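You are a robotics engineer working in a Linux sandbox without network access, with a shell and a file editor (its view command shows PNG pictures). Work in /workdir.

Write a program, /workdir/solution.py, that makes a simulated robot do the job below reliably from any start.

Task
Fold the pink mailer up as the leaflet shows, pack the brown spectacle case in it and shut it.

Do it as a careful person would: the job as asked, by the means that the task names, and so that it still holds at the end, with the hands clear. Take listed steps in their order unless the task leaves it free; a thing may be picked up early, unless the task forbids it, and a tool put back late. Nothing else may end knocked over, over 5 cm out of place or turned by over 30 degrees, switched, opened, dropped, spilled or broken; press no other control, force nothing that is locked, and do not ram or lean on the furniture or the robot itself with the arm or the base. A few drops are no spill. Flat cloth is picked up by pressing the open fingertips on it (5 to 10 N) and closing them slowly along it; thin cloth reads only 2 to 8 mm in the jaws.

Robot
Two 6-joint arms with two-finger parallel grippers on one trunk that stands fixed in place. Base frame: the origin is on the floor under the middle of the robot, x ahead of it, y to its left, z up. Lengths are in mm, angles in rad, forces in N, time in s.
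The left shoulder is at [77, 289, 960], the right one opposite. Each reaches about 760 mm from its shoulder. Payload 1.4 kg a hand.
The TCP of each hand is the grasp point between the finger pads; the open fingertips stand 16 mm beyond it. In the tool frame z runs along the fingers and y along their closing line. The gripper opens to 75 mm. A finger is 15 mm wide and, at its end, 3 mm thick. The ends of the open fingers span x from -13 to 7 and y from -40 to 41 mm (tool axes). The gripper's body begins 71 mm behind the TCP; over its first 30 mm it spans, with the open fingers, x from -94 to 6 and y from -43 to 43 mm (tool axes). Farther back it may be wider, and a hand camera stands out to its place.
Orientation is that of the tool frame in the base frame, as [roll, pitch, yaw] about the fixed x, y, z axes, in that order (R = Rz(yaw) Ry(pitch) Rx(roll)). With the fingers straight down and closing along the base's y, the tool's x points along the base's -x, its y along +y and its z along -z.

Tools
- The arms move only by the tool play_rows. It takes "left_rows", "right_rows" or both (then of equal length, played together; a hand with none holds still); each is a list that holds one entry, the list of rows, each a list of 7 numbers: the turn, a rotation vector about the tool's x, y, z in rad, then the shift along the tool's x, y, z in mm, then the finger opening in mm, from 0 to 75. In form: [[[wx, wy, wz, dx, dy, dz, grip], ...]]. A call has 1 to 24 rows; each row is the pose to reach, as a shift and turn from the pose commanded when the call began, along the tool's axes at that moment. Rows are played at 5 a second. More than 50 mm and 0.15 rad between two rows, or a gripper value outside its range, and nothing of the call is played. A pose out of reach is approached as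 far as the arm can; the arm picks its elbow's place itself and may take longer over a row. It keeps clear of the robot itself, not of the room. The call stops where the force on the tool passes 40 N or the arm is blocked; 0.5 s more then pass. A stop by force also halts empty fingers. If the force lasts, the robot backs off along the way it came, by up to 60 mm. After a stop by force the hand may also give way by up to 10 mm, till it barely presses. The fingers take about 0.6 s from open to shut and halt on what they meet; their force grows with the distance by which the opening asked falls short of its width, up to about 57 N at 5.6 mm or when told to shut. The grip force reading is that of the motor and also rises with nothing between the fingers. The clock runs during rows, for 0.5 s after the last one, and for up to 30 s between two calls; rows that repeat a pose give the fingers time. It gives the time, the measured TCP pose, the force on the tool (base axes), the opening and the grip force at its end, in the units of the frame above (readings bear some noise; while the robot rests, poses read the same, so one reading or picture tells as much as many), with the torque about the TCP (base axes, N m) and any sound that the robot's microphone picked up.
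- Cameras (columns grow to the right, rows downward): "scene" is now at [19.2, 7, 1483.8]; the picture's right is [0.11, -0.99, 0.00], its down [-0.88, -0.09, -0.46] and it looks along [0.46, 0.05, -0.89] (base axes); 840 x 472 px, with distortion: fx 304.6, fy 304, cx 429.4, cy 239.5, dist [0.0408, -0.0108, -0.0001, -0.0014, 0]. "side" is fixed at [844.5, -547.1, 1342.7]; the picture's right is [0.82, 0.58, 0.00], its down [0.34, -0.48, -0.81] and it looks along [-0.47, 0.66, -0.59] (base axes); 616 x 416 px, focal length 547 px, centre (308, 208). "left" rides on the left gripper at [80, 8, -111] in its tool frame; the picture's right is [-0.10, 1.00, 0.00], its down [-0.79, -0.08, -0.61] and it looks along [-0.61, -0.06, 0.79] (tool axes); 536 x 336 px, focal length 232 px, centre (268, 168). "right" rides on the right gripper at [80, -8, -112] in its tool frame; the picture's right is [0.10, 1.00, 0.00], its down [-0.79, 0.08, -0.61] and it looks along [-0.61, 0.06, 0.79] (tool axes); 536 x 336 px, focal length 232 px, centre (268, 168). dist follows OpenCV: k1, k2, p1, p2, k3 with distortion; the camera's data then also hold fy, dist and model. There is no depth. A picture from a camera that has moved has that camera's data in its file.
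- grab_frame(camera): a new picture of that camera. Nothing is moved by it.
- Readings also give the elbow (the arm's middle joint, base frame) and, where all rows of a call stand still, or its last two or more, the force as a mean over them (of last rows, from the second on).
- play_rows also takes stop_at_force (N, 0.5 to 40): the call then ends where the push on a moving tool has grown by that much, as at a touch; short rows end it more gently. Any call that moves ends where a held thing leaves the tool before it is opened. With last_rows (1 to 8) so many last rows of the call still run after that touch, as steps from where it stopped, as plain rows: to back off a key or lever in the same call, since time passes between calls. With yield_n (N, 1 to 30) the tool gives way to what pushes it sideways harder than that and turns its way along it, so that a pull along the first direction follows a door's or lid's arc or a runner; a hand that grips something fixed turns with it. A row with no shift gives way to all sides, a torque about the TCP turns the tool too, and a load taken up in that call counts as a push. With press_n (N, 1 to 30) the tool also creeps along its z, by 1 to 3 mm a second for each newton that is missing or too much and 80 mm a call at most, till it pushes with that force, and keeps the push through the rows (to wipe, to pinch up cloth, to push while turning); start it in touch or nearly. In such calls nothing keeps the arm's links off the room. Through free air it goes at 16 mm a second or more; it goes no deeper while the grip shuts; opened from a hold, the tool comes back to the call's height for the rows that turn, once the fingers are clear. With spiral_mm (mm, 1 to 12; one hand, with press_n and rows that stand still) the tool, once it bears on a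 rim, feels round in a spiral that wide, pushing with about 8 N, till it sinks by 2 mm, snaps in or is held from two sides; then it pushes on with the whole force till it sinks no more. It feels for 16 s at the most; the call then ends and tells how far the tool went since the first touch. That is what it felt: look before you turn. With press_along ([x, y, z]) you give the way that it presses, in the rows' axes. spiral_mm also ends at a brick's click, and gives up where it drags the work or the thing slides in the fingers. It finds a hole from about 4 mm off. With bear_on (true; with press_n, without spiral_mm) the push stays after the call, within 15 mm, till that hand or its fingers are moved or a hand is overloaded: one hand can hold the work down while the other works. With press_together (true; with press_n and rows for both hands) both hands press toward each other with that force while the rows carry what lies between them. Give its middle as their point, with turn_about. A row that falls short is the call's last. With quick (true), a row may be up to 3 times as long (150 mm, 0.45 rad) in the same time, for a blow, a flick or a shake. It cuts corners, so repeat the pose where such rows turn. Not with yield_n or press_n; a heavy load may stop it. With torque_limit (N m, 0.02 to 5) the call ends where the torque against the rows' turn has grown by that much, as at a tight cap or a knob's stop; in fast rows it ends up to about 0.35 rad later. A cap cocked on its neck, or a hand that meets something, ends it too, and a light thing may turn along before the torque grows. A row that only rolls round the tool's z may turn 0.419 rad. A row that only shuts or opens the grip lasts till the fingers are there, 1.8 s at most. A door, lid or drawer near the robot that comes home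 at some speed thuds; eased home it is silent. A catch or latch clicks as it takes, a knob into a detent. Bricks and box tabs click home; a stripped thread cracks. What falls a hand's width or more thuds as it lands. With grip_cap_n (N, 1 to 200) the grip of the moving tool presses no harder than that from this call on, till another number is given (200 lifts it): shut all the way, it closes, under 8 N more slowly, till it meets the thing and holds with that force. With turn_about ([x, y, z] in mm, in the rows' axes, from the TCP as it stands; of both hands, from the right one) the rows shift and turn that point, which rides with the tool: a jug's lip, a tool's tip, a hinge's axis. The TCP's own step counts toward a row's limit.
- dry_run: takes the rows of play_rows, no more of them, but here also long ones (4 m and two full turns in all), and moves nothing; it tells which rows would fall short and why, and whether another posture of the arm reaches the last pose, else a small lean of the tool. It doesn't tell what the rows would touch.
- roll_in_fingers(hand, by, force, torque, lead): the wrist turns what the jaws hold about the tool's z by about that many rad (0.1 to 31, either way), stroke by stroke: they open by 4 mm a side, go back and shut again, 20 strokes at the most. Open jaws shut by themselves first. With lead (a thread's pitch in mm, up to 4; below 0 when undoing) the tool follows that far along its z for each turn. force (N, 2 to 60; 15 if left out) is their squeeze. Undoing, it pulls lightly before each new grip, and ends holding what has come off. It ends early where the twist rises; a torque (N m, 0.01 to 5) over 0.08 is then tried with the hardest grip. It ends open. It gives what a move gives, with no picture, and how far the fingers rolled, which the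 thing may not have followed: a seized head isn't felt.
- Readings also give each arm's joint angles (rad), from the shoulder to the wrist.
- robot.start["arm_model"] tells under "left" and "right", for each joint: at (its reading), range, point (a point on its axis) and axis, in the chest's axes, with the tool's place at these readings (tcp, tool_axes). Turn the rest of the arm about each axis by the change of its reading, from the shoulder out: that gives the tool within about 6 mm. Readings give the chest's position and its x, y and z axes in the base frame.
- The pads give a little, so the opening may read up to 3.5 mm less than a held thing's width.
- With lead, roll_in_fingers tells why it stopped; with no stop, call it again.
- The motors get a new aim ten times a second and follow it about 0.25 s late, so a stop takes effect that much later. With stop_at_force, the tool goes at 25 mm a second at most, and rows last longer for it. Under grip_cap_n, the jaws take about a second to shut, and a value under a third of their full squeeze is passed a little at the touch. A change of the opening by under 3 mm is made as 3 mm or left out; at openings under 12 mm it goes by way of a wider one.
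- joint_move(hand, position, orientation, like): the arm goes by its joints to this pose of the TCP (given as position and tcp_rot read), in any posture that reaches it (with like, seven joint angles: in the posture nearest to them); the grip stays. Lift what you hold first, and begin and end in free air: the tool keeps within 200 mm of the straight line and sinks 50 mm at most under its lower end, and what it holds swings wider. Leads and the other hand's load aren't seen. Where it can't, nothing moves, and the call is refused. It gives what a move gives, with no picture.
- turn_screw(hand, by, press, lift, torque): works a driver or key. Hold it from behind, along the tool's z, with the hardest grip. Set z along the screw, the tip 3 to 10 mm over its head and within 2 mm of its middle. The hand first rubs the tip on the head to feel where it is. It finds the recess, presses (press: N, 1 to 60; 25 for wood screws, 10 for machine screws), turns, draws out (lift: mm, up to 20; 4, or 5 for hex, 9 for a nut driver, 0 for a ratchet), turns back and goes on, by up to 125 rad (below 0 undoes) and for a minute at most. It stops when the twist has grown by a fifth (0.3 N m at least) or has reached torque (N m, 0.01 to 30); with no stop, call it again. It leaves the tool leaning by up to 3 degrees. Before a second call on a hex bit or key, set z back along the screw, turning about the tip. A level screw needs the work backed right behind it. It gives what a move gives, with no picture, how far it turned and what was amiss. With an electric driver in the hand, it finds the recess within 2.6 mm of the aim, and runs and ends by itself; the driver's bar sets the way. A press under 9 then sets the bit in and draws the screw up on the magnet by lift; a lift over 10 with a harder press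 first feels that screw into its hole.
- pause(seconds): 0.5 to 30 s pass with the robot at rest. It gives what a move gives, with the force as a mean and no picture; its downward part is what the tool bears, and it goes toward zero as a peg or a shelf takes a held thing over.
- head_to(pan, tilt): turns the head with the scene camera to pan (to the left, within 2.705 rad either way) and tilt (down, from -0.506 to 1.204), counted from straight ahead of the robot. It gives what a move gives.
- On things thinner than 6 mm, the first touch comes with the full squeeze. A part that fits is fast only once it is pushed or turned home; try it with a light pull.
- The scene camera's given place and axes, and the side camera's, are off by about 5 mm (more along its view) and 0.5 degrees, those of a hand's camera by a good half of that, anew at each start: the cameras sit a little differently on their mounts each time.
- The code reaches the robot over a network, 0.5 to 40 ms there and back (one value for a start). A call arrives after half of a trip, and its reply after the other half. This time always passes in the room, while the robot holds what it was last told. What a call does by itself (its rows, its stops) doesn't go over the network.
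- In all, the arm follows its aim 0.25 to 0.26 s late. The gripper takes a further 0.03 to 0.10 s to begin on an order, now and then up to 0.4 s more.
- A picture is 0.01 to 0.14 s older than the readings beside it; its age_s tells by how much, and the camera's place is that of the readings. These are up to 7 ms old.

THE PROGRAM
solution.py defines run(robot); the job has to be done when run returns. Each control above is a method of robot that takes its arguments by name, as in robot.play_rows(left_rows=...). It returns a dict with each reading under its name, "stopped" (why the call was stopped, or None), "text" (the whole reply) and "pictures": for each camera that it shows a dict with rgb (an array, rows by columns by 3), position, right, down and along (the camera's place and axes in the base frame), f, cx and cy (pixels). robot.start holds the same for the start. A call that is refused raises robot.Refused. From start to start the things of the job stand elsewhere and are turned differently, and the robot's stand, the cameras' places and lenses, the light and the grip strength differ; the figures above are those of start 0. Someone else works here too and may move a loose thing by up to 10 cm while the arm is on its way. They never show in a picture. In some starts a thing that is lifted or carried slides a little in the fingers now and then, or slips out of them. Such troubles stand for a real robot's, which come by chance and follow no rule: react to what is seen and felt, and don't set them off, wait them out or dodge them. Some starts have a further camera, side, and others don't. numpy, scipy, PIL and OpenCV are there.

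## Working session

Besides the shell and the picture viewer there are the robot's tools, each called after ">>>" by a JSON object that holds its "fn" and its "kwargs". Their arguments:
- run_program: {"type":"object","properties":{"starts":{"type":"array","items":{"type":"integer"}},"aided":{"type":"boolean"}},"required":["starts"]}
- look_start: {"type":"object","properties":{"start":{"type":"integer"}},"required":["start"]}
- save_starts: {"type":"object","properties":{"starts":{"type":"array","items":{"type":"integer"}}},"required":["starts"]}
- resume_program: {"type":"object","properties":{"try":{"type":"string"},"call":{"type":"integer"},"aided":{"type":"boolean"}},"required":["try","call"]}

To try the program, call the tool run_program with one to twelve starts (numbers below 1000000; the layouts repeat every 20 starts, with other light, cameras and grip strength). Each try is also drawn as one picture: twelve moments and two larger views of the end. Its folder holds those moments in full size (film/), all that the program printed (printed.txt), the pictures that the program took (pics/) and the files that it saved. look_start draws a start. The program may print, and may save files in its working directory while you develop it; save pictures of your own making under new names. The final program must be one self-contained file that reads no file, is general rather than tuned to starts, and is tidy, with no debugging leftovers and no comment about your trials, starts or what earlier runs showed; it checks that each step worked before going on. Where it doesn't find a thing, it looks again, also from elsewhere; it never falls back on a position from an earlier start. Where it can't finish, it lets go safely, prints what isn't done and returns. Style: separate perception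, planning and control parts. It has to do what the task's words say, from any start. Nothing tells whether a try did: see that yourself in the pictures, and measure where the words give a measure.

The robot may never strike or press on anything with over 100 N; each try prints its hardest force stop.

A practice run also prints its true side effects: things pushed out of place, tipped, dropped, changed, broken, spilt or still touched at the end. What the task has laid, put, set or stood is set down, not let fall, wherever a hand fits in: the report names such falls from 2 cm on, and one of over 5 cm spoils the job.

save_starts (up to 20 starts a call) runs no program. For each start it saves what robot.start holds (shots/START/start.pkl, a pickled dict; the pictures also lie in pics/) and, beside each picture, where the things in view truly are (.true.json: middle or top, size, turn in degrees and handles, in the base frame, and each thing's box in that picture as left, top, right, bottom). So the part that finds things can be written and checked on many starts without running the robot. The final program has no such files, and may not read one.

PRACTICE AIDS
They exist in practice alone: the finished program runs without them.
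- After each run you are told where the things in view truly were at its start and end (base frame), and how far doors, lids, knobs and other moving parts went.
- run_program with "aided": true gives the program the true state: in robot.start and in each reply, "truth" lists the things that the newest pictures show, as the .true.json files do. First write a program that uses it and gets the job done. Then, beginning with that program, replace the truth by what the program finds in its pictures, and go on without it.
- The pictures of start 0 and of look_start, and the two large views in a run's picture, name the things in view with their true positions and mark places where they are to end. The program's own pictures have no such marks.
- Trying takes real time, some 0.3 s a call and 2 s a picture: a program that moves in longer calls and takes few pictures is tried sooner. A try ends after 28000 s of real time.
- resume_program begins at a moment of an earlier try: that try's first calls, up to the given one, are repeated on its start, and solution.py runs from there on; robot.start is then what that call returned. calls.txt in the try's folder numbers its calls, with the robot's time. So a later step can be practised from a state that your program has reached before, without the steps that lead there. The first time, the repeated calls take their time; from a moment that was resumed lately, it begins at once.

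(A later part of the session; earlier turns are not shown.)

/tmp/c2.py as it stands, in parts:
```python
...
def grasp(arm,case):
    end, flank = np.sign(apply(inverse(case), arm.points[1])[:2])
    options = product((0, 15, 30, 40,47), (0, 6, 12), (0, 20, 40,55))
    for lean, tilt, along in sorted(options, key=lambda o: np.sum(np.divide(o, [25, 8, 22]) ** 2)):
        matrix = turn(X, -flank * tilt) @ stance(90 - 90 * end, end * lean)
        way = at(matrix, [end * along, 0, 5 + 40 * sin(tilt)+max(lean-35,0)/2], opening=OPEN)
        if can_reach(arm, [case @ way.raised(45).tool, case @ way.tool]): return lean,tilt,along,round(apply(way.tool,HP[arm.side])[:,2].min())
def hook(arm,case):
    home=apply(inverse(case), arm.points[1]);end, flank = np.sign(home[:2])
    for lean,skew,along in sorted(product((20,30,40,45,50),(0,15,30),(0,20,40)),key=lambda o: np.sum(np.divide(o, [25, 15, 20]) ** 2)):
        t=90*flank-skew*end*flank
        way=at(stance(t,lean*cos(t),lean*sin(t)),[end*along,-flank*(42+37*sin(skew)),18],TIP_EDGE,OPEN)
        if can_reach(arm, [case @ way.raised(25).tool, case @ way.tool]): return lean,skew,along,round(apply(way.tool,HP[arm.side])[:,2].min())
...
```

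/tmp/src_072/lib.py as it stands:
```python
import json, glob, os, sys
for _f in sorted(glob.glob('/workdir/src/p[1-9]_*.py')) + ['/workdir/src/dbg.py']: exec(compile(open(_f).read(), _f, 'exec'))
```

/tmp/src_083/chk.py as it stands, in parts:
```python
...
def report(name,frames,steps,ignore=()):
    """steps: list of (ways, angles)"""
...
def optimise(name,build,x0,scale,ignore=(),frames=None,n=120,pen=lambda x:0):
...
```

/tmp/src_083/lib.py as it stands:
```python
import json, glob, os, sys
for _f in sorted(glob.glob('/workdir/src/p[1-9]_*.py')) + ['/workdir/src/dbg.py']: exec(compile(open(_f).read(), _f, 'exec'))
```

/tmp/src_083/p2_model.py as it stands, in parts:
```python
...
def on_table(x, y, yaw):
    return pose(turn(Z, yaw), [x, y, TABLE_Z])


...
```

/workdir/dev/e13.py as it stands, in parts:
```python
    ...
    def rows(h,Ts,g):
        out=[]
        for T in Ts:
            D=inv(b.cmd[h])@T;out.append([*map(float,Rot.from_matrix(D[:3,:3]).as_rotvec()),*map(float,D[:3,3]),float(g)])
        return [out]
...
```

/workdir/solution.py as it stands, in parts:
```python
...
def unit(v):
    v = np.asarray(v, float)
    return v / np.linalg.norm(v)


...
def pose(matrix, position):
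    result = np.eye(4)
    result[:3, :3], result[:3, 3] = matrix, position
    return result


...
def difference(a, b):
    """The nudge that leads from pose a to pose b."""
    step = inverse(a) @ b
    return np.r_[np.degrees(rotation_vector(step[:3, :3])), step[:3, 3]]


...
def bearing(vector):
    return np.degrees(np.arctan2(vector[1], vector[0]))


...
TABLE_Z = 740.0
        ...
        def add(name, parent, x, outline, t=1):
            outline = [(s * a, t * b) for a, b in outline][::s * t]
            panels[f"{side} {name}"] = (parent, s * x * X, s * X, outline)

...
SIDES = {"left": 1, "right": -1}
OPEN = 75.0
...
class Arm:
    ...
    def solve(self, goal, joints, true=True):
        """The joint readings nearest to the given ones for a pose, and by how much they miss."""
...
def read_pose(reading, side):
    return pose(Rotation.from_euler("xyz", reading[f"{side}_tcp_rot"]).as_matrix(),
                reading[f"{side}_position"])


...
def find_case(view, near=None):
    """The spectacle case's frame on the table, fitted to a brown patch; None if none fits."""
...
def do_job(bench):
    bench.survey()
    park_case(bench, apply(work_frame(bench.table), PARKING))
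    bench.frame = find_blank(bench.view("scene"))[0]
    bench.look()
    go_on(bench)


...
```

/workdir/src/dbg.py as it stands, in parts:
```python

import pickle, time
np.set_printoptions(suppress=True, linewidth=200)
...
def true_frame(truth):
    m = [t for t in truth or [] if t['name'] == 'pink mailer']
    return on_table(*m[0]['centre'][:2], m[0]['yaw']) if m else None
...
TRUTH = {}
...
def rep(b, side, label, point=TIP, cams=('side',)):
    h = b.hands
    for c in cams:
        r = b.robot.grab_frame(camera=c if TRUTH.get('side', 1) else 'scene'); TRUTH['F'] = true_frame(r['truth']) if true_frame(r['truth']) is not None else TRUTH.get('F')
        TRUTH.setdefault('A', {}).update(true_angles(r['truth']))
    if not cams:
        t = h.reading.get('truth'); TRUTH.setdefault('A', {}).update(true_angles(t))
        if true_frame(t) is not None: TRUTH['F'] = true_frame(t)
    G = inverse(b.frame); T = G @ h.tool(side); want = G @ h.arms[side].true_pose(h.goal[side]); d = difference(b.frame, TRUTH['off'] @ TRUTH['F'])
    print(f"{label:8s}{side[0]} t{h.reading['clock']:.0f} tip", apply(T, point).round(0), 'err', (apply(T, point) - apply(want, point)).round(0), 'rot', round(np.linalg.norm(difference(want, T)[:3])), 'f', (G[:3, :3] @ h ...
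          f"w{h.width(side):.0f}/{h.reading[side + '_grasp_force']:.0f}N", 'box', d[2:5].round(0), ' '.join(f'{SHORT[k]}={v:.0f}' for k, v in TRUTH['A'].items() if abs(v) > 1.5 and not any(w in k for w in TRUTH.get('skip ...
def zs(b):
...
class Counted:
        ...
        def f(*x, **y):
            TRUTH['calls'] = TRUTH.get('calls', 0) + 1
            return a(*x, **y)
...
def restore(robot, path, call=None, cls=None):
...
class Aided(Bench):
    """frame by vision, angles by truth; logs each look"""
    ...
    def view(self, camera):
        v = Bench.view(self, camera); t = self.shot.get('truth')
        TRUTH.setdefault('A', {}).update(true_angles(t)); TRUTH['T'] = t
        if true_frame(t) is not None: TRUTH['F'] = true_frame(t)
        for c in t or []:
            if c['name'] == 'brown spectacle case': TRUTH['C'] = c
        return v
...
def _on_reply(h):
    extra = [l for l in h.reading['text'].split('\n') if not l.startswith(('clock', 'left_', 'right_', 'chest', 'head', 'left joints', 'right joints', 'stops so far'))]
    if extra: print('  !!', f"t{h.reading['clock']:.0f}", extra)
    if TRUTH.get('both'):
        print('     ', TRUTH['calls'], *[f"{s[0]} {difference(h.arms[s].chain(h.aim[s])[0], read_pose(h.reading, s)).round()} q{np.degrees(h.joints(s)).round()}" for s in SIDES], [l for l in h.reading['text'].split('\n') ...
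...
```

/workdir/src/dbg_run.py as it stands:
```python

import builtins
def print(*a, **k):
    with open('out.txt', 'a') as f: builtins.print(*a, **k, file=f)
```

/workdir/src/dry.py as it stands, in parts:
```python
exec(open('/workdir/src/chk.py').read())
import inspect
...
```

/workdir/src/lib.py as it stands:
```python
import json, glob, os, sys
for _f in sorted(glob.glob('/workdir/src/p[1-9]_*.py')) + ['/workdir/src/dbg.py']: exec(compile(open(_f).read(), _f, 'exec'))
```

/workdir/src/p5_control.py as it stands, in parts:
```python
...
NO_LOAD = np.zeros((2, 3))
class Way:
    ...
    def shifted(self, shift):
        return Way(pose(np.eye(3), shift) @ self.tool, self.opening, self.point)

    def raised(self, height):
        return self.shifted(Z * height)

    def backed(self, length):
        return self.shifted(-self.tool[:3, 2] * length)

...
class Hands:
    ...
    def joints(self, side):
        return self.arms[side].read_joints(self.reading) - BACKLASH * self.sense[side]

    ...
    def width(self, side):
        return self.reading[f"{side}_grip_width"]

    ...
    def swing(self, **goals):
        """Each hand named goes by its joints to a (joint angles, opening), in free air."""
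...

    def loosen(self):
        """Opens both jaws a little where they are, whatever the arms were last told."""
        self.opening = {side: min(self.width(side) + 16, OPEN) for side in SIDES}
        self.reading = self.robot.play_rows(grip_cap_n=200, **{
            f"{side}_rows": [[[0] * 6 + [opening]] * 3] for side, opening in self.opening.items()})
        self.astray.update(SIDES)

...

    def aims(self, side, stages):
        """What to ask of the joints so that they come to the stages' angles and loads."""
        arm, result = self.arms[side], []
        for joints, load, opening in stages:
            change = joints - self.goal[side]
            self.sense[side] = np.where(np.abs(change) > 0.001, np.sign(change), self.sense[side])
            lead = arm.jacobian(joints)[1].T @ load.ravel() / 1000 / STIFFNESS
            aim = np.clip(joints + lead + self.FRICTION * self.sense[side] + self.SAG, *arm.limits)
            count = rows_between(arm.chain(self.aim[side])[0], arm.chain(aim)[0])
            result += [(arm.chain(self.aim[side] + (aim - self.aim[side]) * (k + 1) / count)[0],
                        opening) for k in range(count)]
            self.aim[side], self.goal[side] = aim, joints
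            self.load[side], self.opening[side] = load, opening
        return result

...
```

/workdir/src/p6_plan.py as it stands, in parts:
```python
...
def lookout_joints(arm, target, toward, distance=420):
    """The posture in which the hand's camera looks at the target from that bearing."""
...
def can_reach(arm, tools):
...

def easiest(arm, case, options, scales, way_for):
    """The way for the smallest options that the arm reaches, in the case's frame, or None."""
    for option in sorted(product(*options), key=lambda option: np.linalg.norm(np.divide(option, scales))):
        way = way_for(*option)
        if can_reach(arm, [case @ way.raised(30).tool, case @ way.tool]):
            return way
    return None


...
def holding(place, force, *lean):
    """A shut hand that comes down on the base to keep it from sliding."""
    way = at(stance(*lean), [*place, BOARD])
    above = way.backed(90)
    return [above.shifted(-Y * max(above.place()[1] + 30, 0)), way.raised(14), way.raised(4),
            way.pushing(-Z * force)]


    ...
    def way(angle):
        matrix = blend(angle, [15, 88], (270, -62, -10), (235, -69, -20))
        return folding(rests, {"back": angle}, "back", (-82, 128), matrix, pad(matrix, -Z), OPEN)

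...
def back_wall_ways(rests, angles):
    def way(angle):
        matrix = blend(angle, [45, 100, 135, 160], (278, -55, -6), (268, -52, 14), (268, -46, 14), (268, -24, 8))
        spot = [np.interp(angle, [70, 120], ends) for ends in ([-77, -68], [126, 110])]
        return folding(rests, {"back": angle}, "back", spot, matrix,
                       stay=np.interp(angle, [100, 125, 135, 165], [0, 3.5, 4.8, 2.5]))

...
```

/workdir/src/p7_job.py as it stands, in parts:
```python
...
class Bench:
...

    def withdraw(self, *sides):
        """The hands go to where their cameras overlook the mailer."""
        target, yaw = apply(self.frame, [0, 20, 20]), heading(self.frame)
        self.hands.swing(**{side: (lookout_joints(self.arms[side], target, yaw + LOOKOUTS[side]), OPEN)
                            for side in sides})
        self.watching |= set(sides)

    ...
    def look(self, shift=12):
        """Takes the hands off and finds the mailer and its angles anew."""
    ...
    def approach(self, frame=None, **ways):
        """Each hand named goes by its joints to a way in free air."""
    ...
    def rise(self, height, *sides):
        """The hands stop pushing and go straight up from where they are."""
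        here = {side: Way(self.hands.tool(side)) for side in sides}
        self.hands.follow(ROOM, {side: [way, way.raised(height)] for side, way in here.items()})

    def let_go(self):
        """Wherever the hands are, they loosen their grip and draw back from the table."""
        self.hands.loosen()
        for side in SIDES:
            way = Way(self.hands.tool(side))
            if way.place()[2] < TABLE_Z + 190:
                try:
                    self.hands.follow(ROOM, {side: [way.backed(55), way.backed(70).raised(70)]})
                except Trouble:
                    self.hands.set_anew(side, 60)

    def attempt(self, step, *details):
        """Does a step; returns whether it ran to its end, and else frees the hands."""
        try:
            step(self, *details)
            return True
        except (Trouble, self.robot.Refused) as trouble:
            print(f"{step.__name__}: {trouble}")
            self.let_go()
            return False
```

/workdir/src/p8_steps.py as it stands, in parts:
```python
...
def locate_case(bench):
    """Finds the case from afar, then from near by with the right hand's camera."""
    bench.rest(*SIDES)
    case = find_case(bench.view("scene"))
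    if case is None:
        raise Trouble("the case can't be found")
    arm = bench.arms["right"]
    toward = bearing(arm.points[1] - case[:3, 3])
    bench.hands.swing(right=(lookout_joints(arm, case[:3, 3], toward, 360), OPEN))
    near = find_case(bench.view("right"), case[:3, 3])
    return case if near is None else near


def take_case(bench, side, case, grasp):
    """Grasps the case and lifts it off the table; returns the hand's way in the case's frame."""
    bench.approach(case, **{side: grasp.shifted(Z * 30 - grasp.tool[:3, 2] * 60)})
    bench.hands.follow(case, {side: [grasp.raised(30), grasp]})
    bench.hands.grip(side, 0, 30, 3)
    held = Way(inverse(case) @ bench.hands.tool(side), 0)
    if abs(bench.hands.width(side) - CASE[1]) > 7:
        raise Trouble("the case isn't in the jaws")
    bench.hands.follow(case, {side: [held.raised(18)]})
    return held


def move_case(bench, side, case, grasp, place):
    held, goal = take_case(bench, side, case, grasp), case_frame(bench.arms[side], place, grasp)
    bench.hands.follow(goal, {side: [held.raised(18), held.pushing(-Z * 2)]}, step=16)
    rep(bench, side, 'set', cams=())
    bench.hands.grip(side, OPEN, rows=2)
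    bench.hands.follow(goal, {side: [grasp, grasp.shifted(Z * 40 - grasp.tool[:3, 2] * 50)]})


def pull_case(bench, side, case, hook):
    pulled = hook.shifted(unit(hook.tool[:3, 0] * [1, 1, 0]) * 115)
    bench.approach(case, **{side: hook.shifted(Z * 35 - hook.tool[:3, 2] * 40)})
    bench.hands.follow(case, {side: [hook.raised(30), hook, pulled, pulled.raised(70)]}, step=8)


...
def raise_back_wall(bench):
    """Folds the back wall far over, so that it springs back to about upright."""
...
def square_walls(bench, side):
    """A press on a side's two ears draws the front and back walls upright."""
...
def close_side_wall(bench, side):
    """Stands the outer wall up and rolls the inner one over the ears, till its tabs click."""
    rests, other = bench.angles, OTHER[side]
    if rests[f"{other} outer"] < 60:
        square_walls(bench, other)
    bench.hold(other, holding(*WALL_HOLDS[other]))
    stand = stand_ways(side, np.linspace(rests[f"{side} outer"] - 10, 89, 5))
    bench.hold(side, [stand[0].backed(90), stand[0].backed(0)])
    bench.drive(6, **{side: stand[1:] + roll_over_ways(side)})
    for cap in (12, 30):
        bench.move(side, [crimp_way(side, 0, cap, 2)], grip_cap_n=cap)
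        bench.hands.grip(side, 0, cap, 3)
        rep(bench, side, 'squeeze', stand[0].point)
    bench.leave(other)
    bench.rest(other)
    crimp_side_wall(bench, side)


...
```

```bash
cd /workdir/src; python3 - <<'E'
p=open('dbg.py').read()
p=p.replace('''    if TRUTH.get('both'):''','''    F = true_frame(h.reading.get('truth'))
    if F is not None:
        d = difference(TRUTH.get('last', F), F)
        if np.linalg.norm(d[2:5] * [2, 1, 1]) > 5:
            fr = [f for f in traceback.extract_stack() if f.name not in ('<module>', 'run', 'do_job', 'go_on', 'attempt', '_on_reply', 'play') and f.filename == 'solution.py']
            print('  ~~ box', d[2:5].round().astype(int).tolist(), 'call', TRUTH['calls'], fr[0].name, '|', fr[0].line[:70])
        if np.linalg.norm(d[2:5] * [2, 1, 1]) > 5 or 'last' not in TRUTH: TRUTH['last'] = F
    if TRUTH.get('both'):''')
p=p.replace("import pickle, time","import pickle, time, traceback")
p=p.replace("""    print(f"{label:8s}{side[0]} t{h.reading['clock']:.0f} tip",""","""    was = TRUTH.get('was', {}); TRUTH['was'] = dict(TRUTH['A'])
    print(f"{label:8s}{side[0]} tip",""")
p=p.replace("""if abs(v) > 1.5 and not any(w in k for w in TRUTH.get('skip', ()))))""","""if abs(v - was.get(k, 0)) > 1.5))""")
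open('dbg.py','w').write(p)

open('dbg_run.py','w').write('''
import builtins
def print(*a, **k):
    text = ' '.join(map(str, a))
    text = re.sub(r'\\[[-\\d. ]+\\]', lambda m: '[' + ' '.join(str(int(float(x))) if float(x) == int(float(x)) else x for x in m[0][1:-1].split()) + ']', text)
    with open('out.txt', 'a') as f: builtins.print(text, file=f)
def run(robot):
    try: main(robot)
    except Trouble as e: print('TROUBLE', e)
    except Exception: print('TROUBLE', traceback.format_exc()[-700:].replace('\\n', ' '))
''')

p=open('p5_control.py').read()
old=p[p.index('    def loosen(self)'):p.index('    def aims(')]
new='''    def back_off(self):
        """Whatever the arms were last told, the jaws open a little; low hands draw back and rise."""
        self.opening, rows = {side: min(self.width(side) + 16, OPEN) for side in SIDES}, {}
        for side in SIDES:
            tool = read_pose(self.reading, side)
            back, up = np.array([-Z, tool[2, :3]]) * (tool[2, 3] < TABLE_Z + 190)
            shifts = [back * a + up * b for a, b in ((0, 0), (0, 0), (0, 0), (20, 3), (45, 10), (65, 35), (75, 70))]
            rows[f"{side}_rows"] = [[[0, 0, 0, *shift.tolist(), self.opening[side]] for shift in shifts]]
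        self.reading = self.robot.play_rows(**rows, grip_cap_n=200)
        self.astray.update(SIDES)

    def set_anew(self, side):
        """After a move that fell short, gives the arm a known aim again, close to where it is."""
        arm, now = self.arms[side], read_pose(self.reading, side)
        self.astray.discard(side)
        self.unsure.add(side)
        self.commanded[side] = now
        for shift in (Z * 10, unit(arm.points[1] + Z * 300 - now[:3, 3]) * 30):
            tool = pose(np.eye(3), shift) @ now
            try:
                self.reading = self.robot.joint_move(
                    hand=side, position=tool[:3, 3].tolist(), like=self.reading[f"{side}_joint angles"],
                    orientation=Rotation.from_matrix(tool[:3, :3]).as_euler("xyz").tolist())
            except self.robot.Refused:
                continue
            self.commanded[side] = tool
            self.unsure.discard(side)
            break
        self.sense[side], self.load[side] = np.zeros(6), NO_LOAD
        self.aim[side] = self.goal[side] = arm.solve(self.commanded[side], self.joints(side), true=False)[0]

'''
p=p.replace(old,new)
open('p5_control.py','w').write(p)

p=open('p7_job.py').read()
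old=p[p.index('    def let_go(self)'):p.index('    def attempt(')]
p=p.replace(old,'')
p=p.replace("self.let_go()","self.hands.back_off()")
p=p.replace('''    def withdraw(self, *sides):
        """The hands go to where their cameras overlook the mailer."""
''','''    def peer(self, side, place):
        """A picture of a place by a hand's camera."""
        arm = self.arms[side]
        self.hands.swing(**{side: (lookout_joints(arm, place, bearing(arm.points[1] - place), 360), OPEN)})
        self.watching.add(side)
        return self.view(side)

    def withdraw(self, *sides):
        """The hands go to where their cameras overlook the mailer."""
''')
open('p7_job.py','w').write(p)

p=open('p8_steps.py').read()
p=p.replace('''    arm = bench.arms["right"]
    toward = bearing(arm.points[1] - case[:3, 3])
    bench.hands.swing(right=(lookout_joints(arm, case[:3, 3], toward, 360), OPEN))
    near = find_case(bench.view("right"), case[:3, 3])
''','''    near = find_case(bench.peer("right", case[:3, 3]), case[:3, 3])
''')
p=p.replace("bench.approach(case, **{side: grasp.shifted(Z * 30 - grasp.tool[:3, 2] * 60)})","bench.approach(case, **{side: hovering(grasp)})")
p=p.replace("[grasp, grasp.shifted(Z * 40 - grasp.tool[:3, 2] * 50)]","[grasp, grasp.raised(30), hovering(grasp)]")
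p=p.replace("bench.approach(case, **{side: hook.shifted(Z * 35 - hook.tool[:3, 2] * 40)})","bench.approach(case, **{side: hovering(hook)})")
p=p.replace('''    if rests[f"{other} outer"] < 60:
        square_walls(bench, other)
''','')
open('p8_steps.py','w').write(p)
p=open('p6_plan.py').read()
p=p.replace('''def easiest(''','''def hovering(way):
    return way.raised(30).backed(35)


def easiest(''')
p=p.replace("if can_reach(arm, [case @ way.raised(30).tool, case @ way.tool]):","if can_reach(arm, [case @ stage.tool for stage in (hovering(way), way.raised(30), way)]):")
open('p6_plan.py','w').write(p)
E
sed -i "s/'^LOOK/'~~\\\\|^LOOK/" /workdir/brief
cat > x_a.py <<'E'
def main(robot): do_job(Aided(robot))
E
cat > x_b.py <<'E'
def main(robot):
    b = restore(robot, '/workdir/runs/084_start1/s12.pkl')
    TRUTH['verbose'] = 1
    close_side_wall(b, 'right'); b.look()
E
./mk x_b.py
```

```text
(no output)
```

>>> {"fn": "resume_program", "kwargs": {"try": "084_start1", "call": 348, "aided": true}}

```text
start 1: the program ran to its end; ended at 599 s after 25 calls; force stops 1, the hardest at 47 N; side effects: sale mailer right inner is still touched; picture: runs/085_start1/film.png
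truly, at the start (base frame, mm): pink mailer middle [473.0, 84.0, 741.0], turned -68.0 degrees; brown spectacle case middle [722.0, -31.0, 756.0], turned -129.0 degrees; pink mailer inside top [477.0, 85.0, 743.0], turned -68.0 degrees; pink mailer left front ear middle [354.0, 165.0, 741.0], turned to -0.0 degrees (shut 90.0, open 0.0); pink mailer left outer wall middle [428.0, 199.0, 741.0], turned to -0.0 degrees (shut 90.0, open 0.0); pink mailer left wall top middle [417.0, 226.0, 741.0], turned to 0.0 degrees (shut 90.0, open 0.0); pink mailer left inner wall middle [407.0, 252.0, 741.0], turned to 0.0 degrees (shut 90.0, open 0.0); pink mailer front wall middle [397.0, 54.0, 741.0], turned to 0.0 degrees (shut 90.0, open 0.0); pink mailer left back ear middle [505.0, 225.0, 741.0], turned to 0.0 degrees (shut 90.0, open 0.0); pink mailer right front ear middle [442.0, -57.0, 741.0], turned to -0.0 degrees (shut 90.0, open 0.0); pink mailer back wall middle [550.0, 114.0, 741.0], turned to -0.0 degrees (shut 90.0, open 0.0); pink mailer left lid wing middle [587.0, 242.0, 741.0], turned to 0.0 degrees (shut 90.0, open 0.0); pink mailer right outer wall middle [519.0, -31.0, 741.0], turned to -0.0 degrees (shut 90.0, open 0.0); pink mailer right wall top middle [529.0, -58.0, 741.0], turned to 0.0 degrees (shut 90.0, open 0.0); pink mailer right inner wall middle [540.0, -85.0, 741.0], turned to 0.0 degrees (shut 90.0, open 0.0); pink mailer lid middle [624.0, 144.0, 741.0], turned to -0.0 degrees (shut 90.0, open 0.0)
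truly, at the end (base frame, mm): pink mailer middle [426.0, 97.0, 741.0], turned -68.0 degrees; brown spectacle case middle [616.0, -179.0, 756.0], turned -168.0 degrees; pink mailer inside top [429.0, 99.0, 743.0], turned -68.0 degrees; pink mailer right inner wall middle [461.0, 7.0, 798.0], turned to 70.9 degrees (shut 90.0, open 0.0); pink mailer right wall top middle [471.0, -16.0, 790.0], turned to 35.2 degrees (shut 90.0, open 0.0); pink mailer right outer wall middle [466.0, -5.0, 764.0], turned to 62.1 degrees (shut 90.0, open 0.0); pink mailer right front ear middle [425.0, -8.0, 772.0], turned to 83.4 degrees (shut 90.0, open 0.0); pink mailer right back ear middle [503.0, 21.0, 773.0], turned to 80.3 degrees (shut 90.0, open 0.0); pink mailer right lid wing middle [556.0, 35.0, 841.0], turned to 1.2 degrees (shut 90.0, open 0.0); pink mailer front wall middle [367.0, 74.0, 766.0], turned to 73.7 degrees (shut 90.0, open 0.0); pink mailer back wall middle [488.0, 122.0, 765.0], turned to 66.9 degrees (shut 90.0, open 0.0); pink mailer lid middle [517.0, 133.0, 839.0], turned to -0.1 degrees (shut 90.0, open 0.0); pink mailer tuck flap middle [545.0, 144.0, 910.0], turned to 0.1 degrees (shut 90.0, open 0.0); pink mailer left front ear middle [354.0, 171.0, 772.0], turned to 89.6 degrees (shut 90.0, open 0.0); pink mailer left back ear middle [430.0, 205.0, 773.0], turned to 81.5 degrees (shut 90.0, open 0.0); pink mailer left lid wing middle [479.0, 232.0, 840.0], turned to -1.9 degrees (shut 90.0, open 0.0)
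truly, parts that move: pink mailer left front ear turns from 90 (shut) to 0 (open) degrees: -0 at the start, -75.4 to 172 on the way, 89.6 at the end; pink mailer left outer wall turns from 90 (shut) to 0 (open) degrees: -0 at the start, -4.9 to 11.3 on the way, 0.4 at the end; pink mailer left wall top turns from 90 (shut) to 0 (open) degrees: 0 at the start, -0.1 to 10.6 on the way, 0.7 at the end; pink mailer left inner wall turns from 90 (shut) to 0 (open) degrees: 0 at the start, 0 to 49.4 on the way, 20.6 at the end; pink mailer front wall turns from 90 (shut) to 0 (open) degrees: 0 at the start, 0 to 160.1 on the way, 73.7 at the end; pink mailer left back ear turns from 90 (shut) to 0 (open) degrees: 0 at the start, -14.2 to 157.3 on the way, 81.5 at the end; pink mailer right front ear turns from 90 (shut) to 0 (open) degrees: -0 at the start, -75.4 to 157.6 on the way, 83.4 at the end; pink mailer back wall turns from 90 (shut) to 0 (open) degrees: -0 at the start, -0.1 to 141.5 on the way, 66.9 at the end
```

```bash
/workdir/last
```

```text
/workdir/runs/085_start1
  r [130 -1 25] err [-5 -1 1] F2-1 box [-1 0 2] front=76 lid=-0 RO=42
  r [127 -1 30] err [1 -1 -5] F2+0 box [-1 0 2] RO=48
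  r [114 -2 38] err [1 -2 -4] F2+1 box [-1 0 2] RO=69
  r [101 -2 41] err [1 -2 -3] F2+1 box [-1 0 2] RFE=90 RO=88 RBE=95 RT=49
  r [102 -2 44] err [2 -2 -3] F1+0 box [-1 0 2] RFE=88 RO=86 RBE=91 RT=48 RI=8
  r [102 -2 43] err [2 -2 -3] F1-1 box [-1 0 2] RFE=90 RO=87 RBE=94 RT=54 RI=19
  r [99 0 46] err [-1 0 3] F2-0 box [-1 0 2] RFE=97 RO=92 RBE=102 RT=48 RI=36
  r [97 0 45] err [-3 0 8] F3+2 box [-1 0 2] RFE=113 back=65 RO=95 RBE=106 RT=40 RI=57
  r [95 0 44] err [-5 0 14] F3+5 box [-1 0 2] RFE=119 RO=96 RT=31 RI=73
  r [94 0 44] err [-6 0 20] F3+6 box [-1 0 2] front=75 RFE=115 RBE=104 RT=18 RI=90
  r [91 -1 43] err [-9 -1 22] F2+6 box [-1 0 2] front=74 RFE=108 RO=95 RBE=101 RT=8 RI=104
squeeze r tip [121 1 43] err [-12 1 21] rot 2 f [0 -4 11] w29/11N box [-1 0 2] LI=21 LFE=90 LBE=82 front=74 LW=-2 RFE=104 back=65 RO=93 RBE=98 RT=12 RI=102
squeeze r tip [124 1 43] err [-9 1 21] rot 2 f [2 -6 14] w26/27N box [-1 0 2] RFE=95 RO=92 RBE=93 RT=10 RI=108
  ~~ box [1, -3, 7] call 371 main | close_side_wall(b, 'right'); b.look()
  !! t599 ['stopped in row 1 (right hand): the force on the tool passed its limit at 47 N (the readings are from after the stop); the commanded pose is now the measured one']
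  ~~ box [2, -6, 7] call 373 main | close_side_wall(b, 'right'); b.look()
TROUBLE stopped in row 1 (right hand): the force on the tool passed its limit at 47 N (the readings are from after the stop); the commanded pose is now the measured one
```

```bash
cd /workdir/runs; for r in 063 064 065 066; do echo == $r; cat ${r}_start0/out.txt | cut -c1-170 | sed 's/\. / /g; s/  */ /g; s/LI=17 //; s/LI=16 //' | head -24; done | head -80
```

```text
== 063
ready r t702 tip [85 14 52.] err [-2 -0 -3.] rot 1 f [ 1 1 10.] w0/42N box [ 0 -1 2.] LFE=79 RI=30 RFE=89 LBE=74 RT=76 RO=75 front=92 RBE=86 back=81
 l [ 56 -23 70.] err [-0 -1 0.] F0+0 box [ 0 -1 2.] 
A r t703 tip [85 14 52.] err [-2 -0 -3.] rot 1 f [-0 1 10.] w0/41N box [ 0 -1 2.] LFE=79 RI=30 RFE=89 LBE=74 RT=76 RO=75 front=92 RBE=86 back=81
[ 0.11954177 -0.34015664 0.50000322]
 l [ 45 -29 38.] err [ -8 -7 -12.] F2-2 box [ 0 -1 2.] 
A r t705 tip [84 14 52.] err [-3 -0 -3.] rot 1 f [-0 1 10.] w0/42N box [ 0 -1 2.] LFE=79 RI=30 RFE=89 LBE=74 RT=76 RO=75 front=92 RBE=86 back=81
[ 0.21643117 -0.36489881 0.90000356]
 l [ 48 -29 27.] err [-10 -7 -12.] F3-1 box [ 0 -1 2.] 
A r t706 tip [84 14 52.] err [ 0 -0 -3.] rot 1 f [ 1 -0 12.] w0/41N box [ 0 -1 2.] LFE=79 RI=30 RFE=89 LBE=74 RT=76 RO=75 front=92 RBE=86 back=81
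[-1.97091782 -1.25118318 1.30000907]
 l [ 57 -26 22.] err [-8 -4 -9.] F3-0 box [ 0 -1 2.] 
A r t707 tip [83 14 52.] err [ 3 0 -3.] rot 1 f [ 3 -1 12.] w0/42N box [ 0 -1 2.] LFE=79 RI=30 RFE=89 LBE=74 RT=76 RO=75 front=92 RBE=86 back=81
[-4.85705514 -1.23652545 1.8000056 ]
 l [ 58 -24 19.] err [-15 -2 -9.] F3+2 box [ 0 -1 2.] 
A r t708 tip [82 14 53.] err [ 5 0 -2.] rot 1 f [ 4 -1 12.] w0/42N box [ 0 -1 2.] LFE=79 RI=31 RFE=89 LBE=74 RT=76 RO=75 front=92 RBE=86 back=81
[-6.06294689 0.10357371 3.29999205]
 l [ 58 -23 17.] err [-21 -1 -9.] F3+4 box [ 0 -1 2.] RI=32
A r t709 tip [82 14 53.] err [ 5 0 -2.] rot 1 f [ 4 -0 13.] w0/42N box [ 0 -1 2.] LFE=79 RI=32 RFE=89 LBE=74 RT=75 RO=75 front=92 RBE=86 back=81
[-9.65834014 -1.04234453 4.79999829]
 l [ 58 -22 15.] err [-27 -0 -10.] F3+5 box [ 0 -1 2.] 
A r t709 tip [82 14 53.] err [ 5 0 -2.] rot 1 f [ 6 0 11.] w0/42N box [ 0 -1 2.] LFE=79 RI=32 RFE=89 LBE=74 RT=75 RO=75 front=92 RBE=86 back=81
[-12.75081961 -3.45200674 7.50001658]
 l [ 76 -30 14.] err [-13 -8 -12.] F4+3 box [ 20 14 -28.] RI=33 RT=74
A r t710 tip [80 17 53.] err [ 3 3 -2.] rot 1 f [ 3 -1 11.] w0/42N box [ 20 14 -28.] LFE=79 RI=33 RFE=89 LBE=74 RT=74 RO=75 front=92 RBE=86 back=81
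== 064
ready r t702 tip [85 14 52.] err [-3 0 -3.] rot 1 f [-0 1 10.] w0/42N box [ 0 -1 2.] LFE=79 RI=31 RFE=89 LBE=74 RT=76 RO=75 front=92 RBE=86 back=81
 l [ 72 -23 69.] err [ 0 -1 -0.] F0+0 box [ 0 -1 2.] 
A r t703 tip [85 14 52.] err [-3 0 -3.] rot 1 f [-1 1 10.] w0/42N box [ 0 -1 2.] LFE=79 RI=31 RFE=89 LBE=74 RT=76 RO=75 front=92 RBE=86 back=81
[-0.26801861 -0.24116621 1.30000188]
 l [ 69 -25 56.] err [-0 -3 5.] F2+1 box [ 0 -1 2.] RI=35 RT=73
A r t705 tip [84 14 53.] err [-3 -0 -2.] rot 1 f [ 1 -0 12.] w0/42N box [ 0 -1 2.] LFE=79 RI=35 RFE=89 LBE=74 RT=73 RO=75 front=92 RBE=86 back=81
[-3.4305552 -2.11683761 9.50001524]
 l [ 69 -26 54.] err [ 1 -4 12.] F3+2 box [ 0 -1 2.] RI=44 RT=68 front=91
A r t706 tip [84 14 53.] err [ 0 0 -2.] rot 0 f [ 2 0 11.] w0/42N box [ 0 -1 2.] LFE=79 RI=44 RFE=89 LBE=74 RT=68 RO=76 front=91 RBE=86 back=81
[-4.65109783 -3.66289333 9.00002786]
 l [ 70 -26 44.] err [-1 -4 10.] F3+2 box [ 0 -1 2.] RI=86 RT=40 RO=81 RBE=88
A r t706 tip [81 14 55.] err [1 0 0.] rot 0 f [ 2 0 13.] w0/42N box [ 0 -1 2.] LFE=79 RI=86 RFE=89 LBE=74 RT=40 RO=81 front=91 RBE=88 back=82
[-9.47922043 -3.97791933 10.70002513]
 l [ 72 -26 22.] err [-3 -4 -7.] F3-0 box [0 0 2.] RI=66 RT=87 RO=88 RBE=89 back=84
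A r t708 tip [73 15 51.] err [-4 1 -4.] rot 1 f [-0 1 9.] w0/42N box [0 0 2.] LFE=79 RI=66 RFE=89 LBE=74 RT=87 RO=88 front=91 RBE=89 back=84
[-1.33171311 0.44333733 0.69999444]
 l [ 77 -26 19.] err [-3 -4 -7.] F3+0 box [0 0 2.] RI=68 RT=91 front=89
A r t708 tip [72 14 51.] err [-5 -0 -4.] rot 1 f [-1 0 9.] w0/41N box [0 0 2.] LFE=79 RI=68 RFE=89 LBE=74 RT=91 RO=89 front=89 RBE=89 back=84
[-2.98093491 0.45171694 1.39999245]
 l [ 79 -26 19.] err [-5 -4 -7.] F3+1 box [0 0 2.] RI=70
A r t709 tip [71 14 51.] err [-6 -0 -4.] rot 2 f [0 2 8.] w0/42N box [0 0 2.] LFE=79 RI=70 RFE=89 LBE=74 RT=92 RO=89 front=89 RBE=89 back=84
[-5.19721609 -1.35606961 1.6000063 ]
 l [ 81 -26 19.] err [-8 -4 -6.] F4+2 box [1 1 0.] 
A r t710 tip [71 14 51.] err [-6 0 -4.] rot 1 f [ 0 -0 10.] w0/42N box [1 1 0.] LFE=79 RI=70 RFE=89 LBE=74 RT=91 RO=89 front=89 RBE=89 back=84
== 065
pin l t671 tip [-109 -4 35.] err [-14 -3 -7.] rot 4 f [-6 0 24.] w21/0N box [ 0 -1 2.] LFE=79 RI=12 RFE=88 LBE=71 RT=42 RO=29 front=92 RBE=80 ba
 r [130 1 26.] err [-3 1 0.] F2-0 box [-2 2 -3.] LFE=75 RFE=84 LBE=67 RO=48 front=88 back=77
 r [124 1 32.] err [-0 1 -3.] F2-0 box [-2 2 -3.] RFE=86 RO=60
 r [113 -0 40.] err [ 0 -0 -2.] F2+0 box [-2 2 -3.] RFE=88 RO=77 RBE=85 back=75
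 r [103 0 42.] err [ 2 0 -2.] F2+1 box [-2 2 -3.] RFE=90 RO=90 RBE=94
 r [103 -1 43.] err [ 3 -1 -4.] F1+0 box [-2 2 -3.] RFE=89 RO=88 RBE=89
 r [103 -1 44.] err [ 3 -1 -2.] F1-1 box [-2 2 -3.] RI=18 RT=48 RO=90 RBE=94
 r [102 -1 43.] err [ 2 -1 -0.] F2-1 box [-2 2 -3.] RI=27 RT=59 RBE=98
 r [101 0 40.] err [1 0 3.] F3-0 box [-2 2 -3.] RI=47
 r [101 1 35.] err [1 1 5.] F3+1 box [-2 2 -3.] RI=69 RT=54 RBE=96
 !! t698 ['stopped in row 2 (right hand): the held thing left the tool; the commanded pose is now the measured one']
 r [101 2 31.] err [1 2 7.] F3+3 box [-2 2 -3.] RI=88 RT=49 RBE=94 back=77
 !! t701 ['stopped in row 1 (right hand): the held thing left the tool; the commanded pose is now the measured one']
 !! t702 ['stopped in row 3 (right hand): the held thing left the tool; the commanded pose is now the measured one']
 !! t704 ['stopped in row 1 (right hand): the held thing left the tool; the commanded pose is now the measured one']
 r [99 5 25.] err [-1 5 4.] F2+3 box [-1 1 -2.] RI=103 RT=51 RO=89 RBE=90 back=79
squeeze r t707 tip [130 6 23.] err [-2 6 1.] rot 1 f [-0 1 1.] w16/10N box [-1 1 -2.] LFE=75 RI=112 RFE=90 LBE=67 RT=52 RO=89 front=87 RBE=89 back=8
squeeze r t709 tip [132 6 23.] err [-0 6 1.] rot 1 f [-0 2 -0.] w9/26N box [-1 1 -2.] LFE=75 RI=122 RFE=90 LBE=67 RT=56 RO=90 front=87 RBE=90 back=81
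STATE sq clock 716.1
calls 450
crimp6 r t717 tip [124 6 25.] err [-11 6 -0.] rot 4 f [ 2 -2 9.] w8/58N box [ -1 -10 -1.] LFE=75 RI=120 RFE=90 LBE=67 RT=60 RO=90 front=87 RBE=90 b
crimp12 r t718 tip [118 8 27.] err [-20 8 -2.] rot 8 f [ 3 -0 11.] w9/57N box [ 0 -15 0.] LFE=75 RI=116 RFE=90 LBE=67 RT=63 RO=90 front=87 RBE=90 b
crimp18 r t719 tip [115 9 30.] err [-25 9 -4.] rot 10 f [ 4 -2 16.] w10/57N box [ 0 -19 1.] LFE=75 RI=113 RFE=90 LBE=67 RT=67 RO=90 front=87 RBE=90
crimp24 r t720 tip [115 9 32.] err [-27 9 -6.] rot 12 f [ 6 -3 23.] w13/57N box [ 0 -19 1.] LFE=75 RI=108 RFE=90 LBE=67 RT=72 RO=91 front=87 RBE=90
== 066
crimp0 r t717 tip [100 -13 53.] err [0 4 1.] rot 1 f [1 2 4.] w8/57N box [ 0 1 -2.] LFE=75 RI=121 RFE=90 LBE=67 RT=59 RO=90 front=87 RBE=90 back=82
crimp4 r t718 tip [100 -13 56.] err [0 4 4.] rot 1 f [ 2 -1 8.] w9/57N box [ 0 0 -3.] LFE=75 RI=117 RFE=90 LBE=67 RT=62 RO=90 front=87 RBE=90 back=82
crimp8 r t719 tip [100 -14 55.] err [1 3 3.] rot 1 f [ 1 -0 9.] w10/57N box [ 0 0 -3.] LFE=75 RI=112 RFE=90 LBE=67 RT=68 RO=90 front=87 RBE=90 back=82
crimp12 r t720 tip [100 -15 55.] err [1 3 3.] rot 1 f [ 1 0 11.] w12/57N box [ 0 0 -3.] LFE=75 RI=108 RFE=90 LBE=67 RT=73 RO=90 front=87 RBE=90 back=82
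```

```bash
cd /workdir/runs; for d in 04[3-6]_start0 049_start* 05[0-5]_start*; do if grep -q '^aside' $d/out.txt; then echo == $d; grep -B3 -A8 '^aside' $d/out.txt | cut -c1-150 | sed 's/\. / /g; s/  */ /g; s/[LR]I=[0-9]* //g'; fi; done | head -50
```

```text
== 049_start0
 l [-71 34 40.] err [-3 7 -6.] F7-3 box [-3 5 8.] LBE=-1 back=134
 l [-71 34 38.] err [-3 11 -5.] F8-2 box [-3 5 8.] LBE=-2 back=136
 l [-70 34 34.] err [-2 14 -6.] F8-1 box [-3 5 8.] LBE=-6 back=138
aside l t353 tip [-75 22 24.] err [ -7 3 -16.] rot 5 f [1 1 1.] w0/43N box [ 10 28 -29.] front=14 back=77
 l [-87 5 8.] err [-19 -10 -27.] F8-6 box [ 13 29 -33.] back=76
 l [-72 25 20.] err [ -4 14 -10.] F8-6 box [ 13 29 -33.] 
 l [-69 23 18.] err [-1 14 -7.] F8-6 box [ 13 29 -34.] 
 l [-70 21 15.] err [-2 14 -6.] F8-7 box [ 14 30 -36.] 
 l [-72 18 10.] err [-4 13 -8.] F9-7 box [ 14 31 -37.] 
 l [-71 18 10.] err [-3 13 -8.] F9-8 box [ 14 31 -37.] 
end l t358 tip [-71 18 10.] err [-3 13 -8.] rot 3 f [-1 -2 1.] w0/43N box [ 14 31 -37.] front=13 back=76
in l t364 tip [-83 17 11.] err [-15 -4 -29.] rot 6 f [-1 0 1.] w0/43N box [ 14 31 -37.] front=14 back=76
== 049_start1
 l [-73 35 33.] err [ -5 8 -13.] F7-6 box [-10 10 5.] 
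 l [-74 36 28.] err [ -6 13 -15.] F8-6 box [-10 10 5.] 
 l [-74 34 24.] err [ -6 15 -16.] F8-6 box [-10 10 5.] 
aside l t438 tip [-74 34 24.] err [ -6 14 -16.] rot 5 f [ 0 1 -0.] w0/45N box [ -2 159 -1.] lid=3 RI=20
 l [-87 4 5.] err [-19 -11 -30.] F8-7 box [ -2 159 -1.] lid=0
 l [-73 23 20.] err [ -5 12 -10.] F8-7 box [ -2 159 -1.] lid=3
 l [-68 27 21.] err [-0 18 -4.] F8-6 box [ -2 159 -1.] 
 l [-69 21 16.] err [-1 15 -5.] F8-6 box [ -2 159 -1.] 
 l [-70 19 12.] err [-2 13 -6.] F9-7 box [ -2 159 -1.] 
 l [-70 17 10.] err [-2 12 -7.] F9-8 box [ -2 159 -1.] 
end l t443 tip [-70 17 10.] err [-2 12 -7.] rot 3 f [-2 -2 1.] w0/45N box [ -2 159 -1.] lid=3 RI=20
in l t449 tip [-80 22 15.] err [-12 2 -26.] rot 6 f [-1 -1 0.] w0/44N box [ -5 123 -0.] RI=20
== 049_start2
 l [-73 36 33.] err [ -5 9 -13.] F7-6 box [-10 12 7.] 
 l [-73 36 28.] err [ -5 14 -14.] F8-6 box [-10 12 7.] 
 l [-75 34 24.] err [ -7 14 -17.] F8-6 box [-10 12 7.] 
aside l t456 tip [-75 34 23.] err [ -7 14 -17.] rot 5 f [1 2 0.] w0/41N box [ -6 162 3.] RI=20
 l [-90 7 6.] err [-22 -8 -30.] F8-6 box [ -6 162 3.] 
 l [-72 27 22.] err [-4 16 -9.] F8-6 box [ -6 162 3.] 
 l [-72 24 17.] err [-4 16 -8.] F8-6 box [ -6 162 3.] 
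 l [-72 21 13.] err [-4 15 -8.] F8-7 box [ -6 162 3.] 
 l [-71 20 11.] err [-3 15 -7.] F9-7 box [ -6 162 3.] 
 l [-71 20 11.] err [-3 15 -7.] F9-8 box [ -6 162 3.] 
end l t461 tip [-71 20 11.] err [-3 15 -7.] rot 3 f [-0 -0 1.] w0/42N box [ -6 162 3.] RI=20
in l t467 tip [-87 19 13.] err [-19 -1 -28.] rot 6 f [0 2 1.] w0/42N box [ -9 115 -1.] RI=20
```

```bash
cd /workdir/src; cat > /tmp/h1.py <<'E'
exec(open('/workdir/src/chk.py').read())
FR=[on_table(420,-20,-72),on_table(428,90,-68)]
def build(x,top=152):
    hold=holding((x[0],x[1]),18,x[2],x[3],x[4])[-1]
    return [({'right':hold,'left':back_wall_ways({'back':45},[a])[0]},{'front':18,'back':a,'left inner':20,'right inner':20}) for a in (60,top)]
for top in (140,152):report(f'old {top}',FR,build([20,-33,11,28,-42],top),('back','left back ear'))
pen=lambda x:max(0,x[0]-60)*.3+max(0,-46-x[1])*3+max(0,np.hypot(x[3],x[4])-54)*3
for x0 in ([20,-33,11,28,-42],[50,-42,280,40,-35],[40,-42,330,20,-48]):optimise('hold',build,x0,[15,6,20,8,8],('back','left back ear','l:lid','l:left wing'),FR,100,pen)
E
python3 /tmp/h1.py; cat > x_b.py <<'E'
def main(robot):
    b = restore(robot, '/workdir/runs/084_start1/s06.pkl')
    TRUTH['verbose'] = 1
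    raise_back_wall(b); b.look()
E
./mk x_b.py
```

```text
== old 140
  (420,-20,-72) rlim=23@0 rtab=13@0 r:front=-1@0 l:lid=-5@0 l:left wing=-11@0 r:lid=2@1 r:tuck=-1@1
  (428,90,-68) rtab=13@0 r:front=-1@0 l:lid=-5@0 l:left wing=-11@0 r:lid=2@1 r:tuck=-1@1
== old 152
  (420,-20,-72) rlim=23@0 rtab=13@0 r:front=-1@0 l:lid=-5@0 l:left wing=-11@0 r:lid=-18@1 r:tuck=-26@1 r:right wing=-10@1
  (428,90,-68) rtab=13@0 r:front=-1@0 l:lid=-5@0 l:left wing=-11@0 r:lid=-18@1 r:tuck=-26@1 r:right wing=-10@1
== hold [44, -46, 15, 7, -53] -35
  (420,-20,-72) rlim=19@0 rbeam=-10@0 rtab=-0@0 r:front=-7@0 l:lid=-5@0 l:left wing=-11@0 r:lid=-5@1 r:tuck=-11@1
  (428,90,-68) rbeam=-0@0 rtab=-0@0 r:front=-7@0 l:lid=-5@0 l:left wing=-11@0 r:lid=-5@1 r:tuck=-11@1
== hold [27, -26, 312, 18, 3] -23
  (420,-20,-72) r:lid=-8@1 l:lid=-5@0 l:left wing=-11@0 arms=17@1 r:right wing=7@1
  (428,90,-68) rlim=14@0 r:lid=-8@1 l:lid=-5@0 l:left wing=-11@0 arms=17@1 r:right wing=7@1
== hold [15, -27, 356, 24, 2] -26
  (420,-20,-72) l:lid=-5@0 l:left wing=-11@0 arms=15@1 r:lid=-9@1 r:right wing=3@1
  (428,90,-68) l:lid=-5@0 l:left wing=-11@0 arms=15@1 r:lid=-9@1 r:right wing=3@1
```

>>> {"fn": "resume_program", "kwargs": {"try": "084_start1", "call": 164, "aided": true}}

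```text
start 1: the program ran to its end; ended at 322 s after 29 calls; force stops 0; side effects: none; picture: runs/086_start1/film.png
truly, at the start (base frame, mm): pink mailer middle [473.0, 84.0, 741.0], turned -68.0 degrees; brown spectacle case middle [722.0, -31.0, 756.0], turned -129.0 degrees; pink mailer inside top [477.0, 85.0, 743.0], turned -68.0 degrees; pink mailer left front ear middle [354.0, 165.0, 741.0], turned to -0.0 degrees (shut 90.0, open 0.0); pink mailer left outer wall middle [428.0, 199.0, 741.0], turned to -0.0 degrees (shut 90.0, open 0.0); pink mailer left wall top middle [417.0, 226.0, 741.0], turned to 0.0 degrees (shut 90.0, open 0.0); pink mailer left inner wall middle [407.0, 252.0, 741.0], turned to 0.0 degrees (shut 90.0, open 0.0); pink mailer front wall middle [397.0, 54.0, 741.0], turned to 0.0 degrees (shut 90.0, open 0.0); pink mailer left back ear middle [505.0, 225.0, 741.0], turned to 0.0 degrees (shut 90.0, open 0.0); pink mailer right front ear middle [442.0, -57.0, 741.0], turned to -0.0 degrees (shut 90.0, open 0.0); pink mailer back wall middle [550.0, 114.0, 741.0], turned to -0.0 degrees (shut 90.0, open 0.0); pink mailer left lid wing middle [587.0, 242.0, 741.0], turned to 0.0 degrees (shut 90.0, open 0.0); pink mailer right outer wall middle [519.0, -31.0, 741.0], turned to -0.0 degrees (shut 90.0, open 0.0); pink mailer right wall top middle [529.0, -58.0, 741.0], turned to 0.0 degrees (shut 90.0, open 0.0); pink mailer right inner wall middle [540.0, -85.0, 741.0], turned to 0.0 degrees (shut 90.0, open 0.0); pink mailer lid middle [624.0, 144.0, 741.0], turned to -0.0 degrees (shut 90.0, open 0.0)
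truly, at the end (base frame, mm): pink mailer middle [389.0, 23.0, 741.0], turned -62.0 degrees; brown spectacle case middle [616.0, -179.0, 756.0], turned -168.0 degrees; pink mailer inside top [392.0, 25.0, 743.0], turned -62.0 degrees; pink mailer right lid wing middle [519.0, -28.0, 843.0], turned to 1.2 degrees (shut 90.0, open 0.0); pink mailer left lid wing middle [421.0, 159.0, 843.0], turned to -2.4 degrees (shut 90.0, open 0.0); pink mailer right inner wall middle [473.0, -136.0, 751.0], turned to 19.9 degrees (shut 90.0, open 0.0); pink mailer right back ear middle [502.0, -53.0, 764.0], turned to -1.2 degrees (shut 90.0, open 0.0); pink mailer right wall top middle [460.0, -112.0, 742.0], turned to -0.3 degrees (shut 90.0, open 0.0); pink mailer tuck flap middle [491.0, 77.0, 914.0], turned to 0.1 degrees (shut 90.0, open 0.0); pink mailer right outer wall middle [447.0, -87.0, 742.0], turned to 0.6 degrees (shut 90.0, open 0.0); pink mailer right front ear middle [375.0, -120.0, 749.0], turned to -0.1 degrees (shut 90.0, open 0.0); pink mailer lid middle [469.0, 65.0, 842.0], turned to 0.3 degrees (shut 90.0, open 0.0); pink mailer left back ear middle [390.0, 159.0, 764.0], turned to -1.2 degrees (shut 90.0, open 0.0); pink mailer left inner wall middle [305.0, 181.0, 751.0], turned to 20.6 degrees (shut 90.0, open 0.0); pink mailer left wall top middle [317.0, 158.0, 742.0], turned to 0.8 degrees (shut 90.0, open 0.0); pink mailer back wall middle [446.0, 53.0, 766.0], turned to 70.9 degrees (shut 90.0, open 0.0)
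truly, parts that move: pink mailer left front ear turns from 90 (shut) to 0 (open) degrees: -0 at the start, -0 to 0.5 on the way, 0.5 at the end; pink mailer left outer wall turns from 90 (shut) to 0 (open) degrees: -0 at the start, -4.9 to 11.3 on the way, 0 at the end; pink mailer left wall top turns from 90 (shut) to 0 (open) degrees: 0 at the start, -0.1 to 10.6 on the way, 0.8 at the end; pink mailer left inner wall turns from 90 (shut) to 0 (open) degrees: 0 at the start, 0 to 49.4 on the way, 20.6 at the end; pink mailer front wall turns from 90 (shut) to 0 (open) degrees: 0 at the start, 0 to 46.6 on the way, 18.1 at the end; pink mailer left back ear turns from 90 (shut) to 0 (open) degrees: 0 at the start, -13.3 to 5.3 on the way, -1.2 at the end; pink mailer right front ear turns from 90 (shut) to 0 (open) degrees: -0 at the start, -0.1 to 0.1 on the way, -0.1 at the end; pink mailer back wall turns from 90 (shut) to 0 (open) degrees: -0 at the start, -0.1 to 141.1 on the way, 70.9 at the end
```

```bash
/workdir/last
```

```text
/workdir/runs/086_start1
  ~~ box [-2, 2, 3] call 170 main | raise_back_wall(b); b.look()
  l [-83 115 32] err [-6 2 -10] F1+2 box [-4 4 3] LW=2 back=55
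  l [-84 98 41] err [-7 -7 -11] F0+3 box [-4 4 3] LW=4 back=64
  l [-83 88 50] err [-6 -7 -9] F1+2 box [-5 5 5] LBE=2 LW=-1 back=71 lid=-0
  l [-84 80 56] err [-7 -3 -10] F2+2 box [-5 5 5] LBE=5 LW=-9 back=78 lid=-2
  l [-84 73 58] err [-9 1 -9] F3+3 box [-5 5 5] LBE=4 LW=-15 back=85 lid=-3
  l [-74 36 66] err [0 -23 1] F4-2 box [-5 5 5] LBE=1 LW=-2 back=118 lid=2
  l [-70 40 66] err [2 -8 5] F5-4 box [-5 5 5] back=116
  l [-70 41 52] err [0 2 -3] F5-3 box [-5 5 5] back=121
  l [-70 37 45] err [-1 5 -5] F6-3 box [-5 5 5] back=128
  l [-70 33 40] err [-2 6 -6] F7-3 box [-5 5 5] LBE=-1 back=135
  l [-70 34 37] err [-2 12 -6] F8-1 box [-5 5 5] LBE=-3 back=136
  l [-69 33 35] err [-1 14 -5] F8-0 box [-5 5 5] LBE=-6 back=138
  l [-69 31 33] err [-1 14 -4] F8+1 box [-5 5 5] LBE=-10 back=140
  l [-70 30 32] err [-2 13 -5] F8+2 box [-5 5 5] LBE=-13 back=141
end     l tip [-70 30 32] err [-2 13 -5] rot 3 f [0 4 6] w0/42N box [-5 5 5] LI=21 LBE=-13 front=18 LW=-2 back=141 RI=20
  ~~ box [1, 42, -62] call 187 main | raise_back_wall(b); b.look()
  ~~ box [6, -8, -7] call 188 main | raise_back_wall(b); b.look()
LOOK7 call 193 t322 at 396,25,-62 moved [4 33 -68] vs [0 -1 0] 0.85 front=18 back=71 LI=21 LW=-2 RI=20
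```

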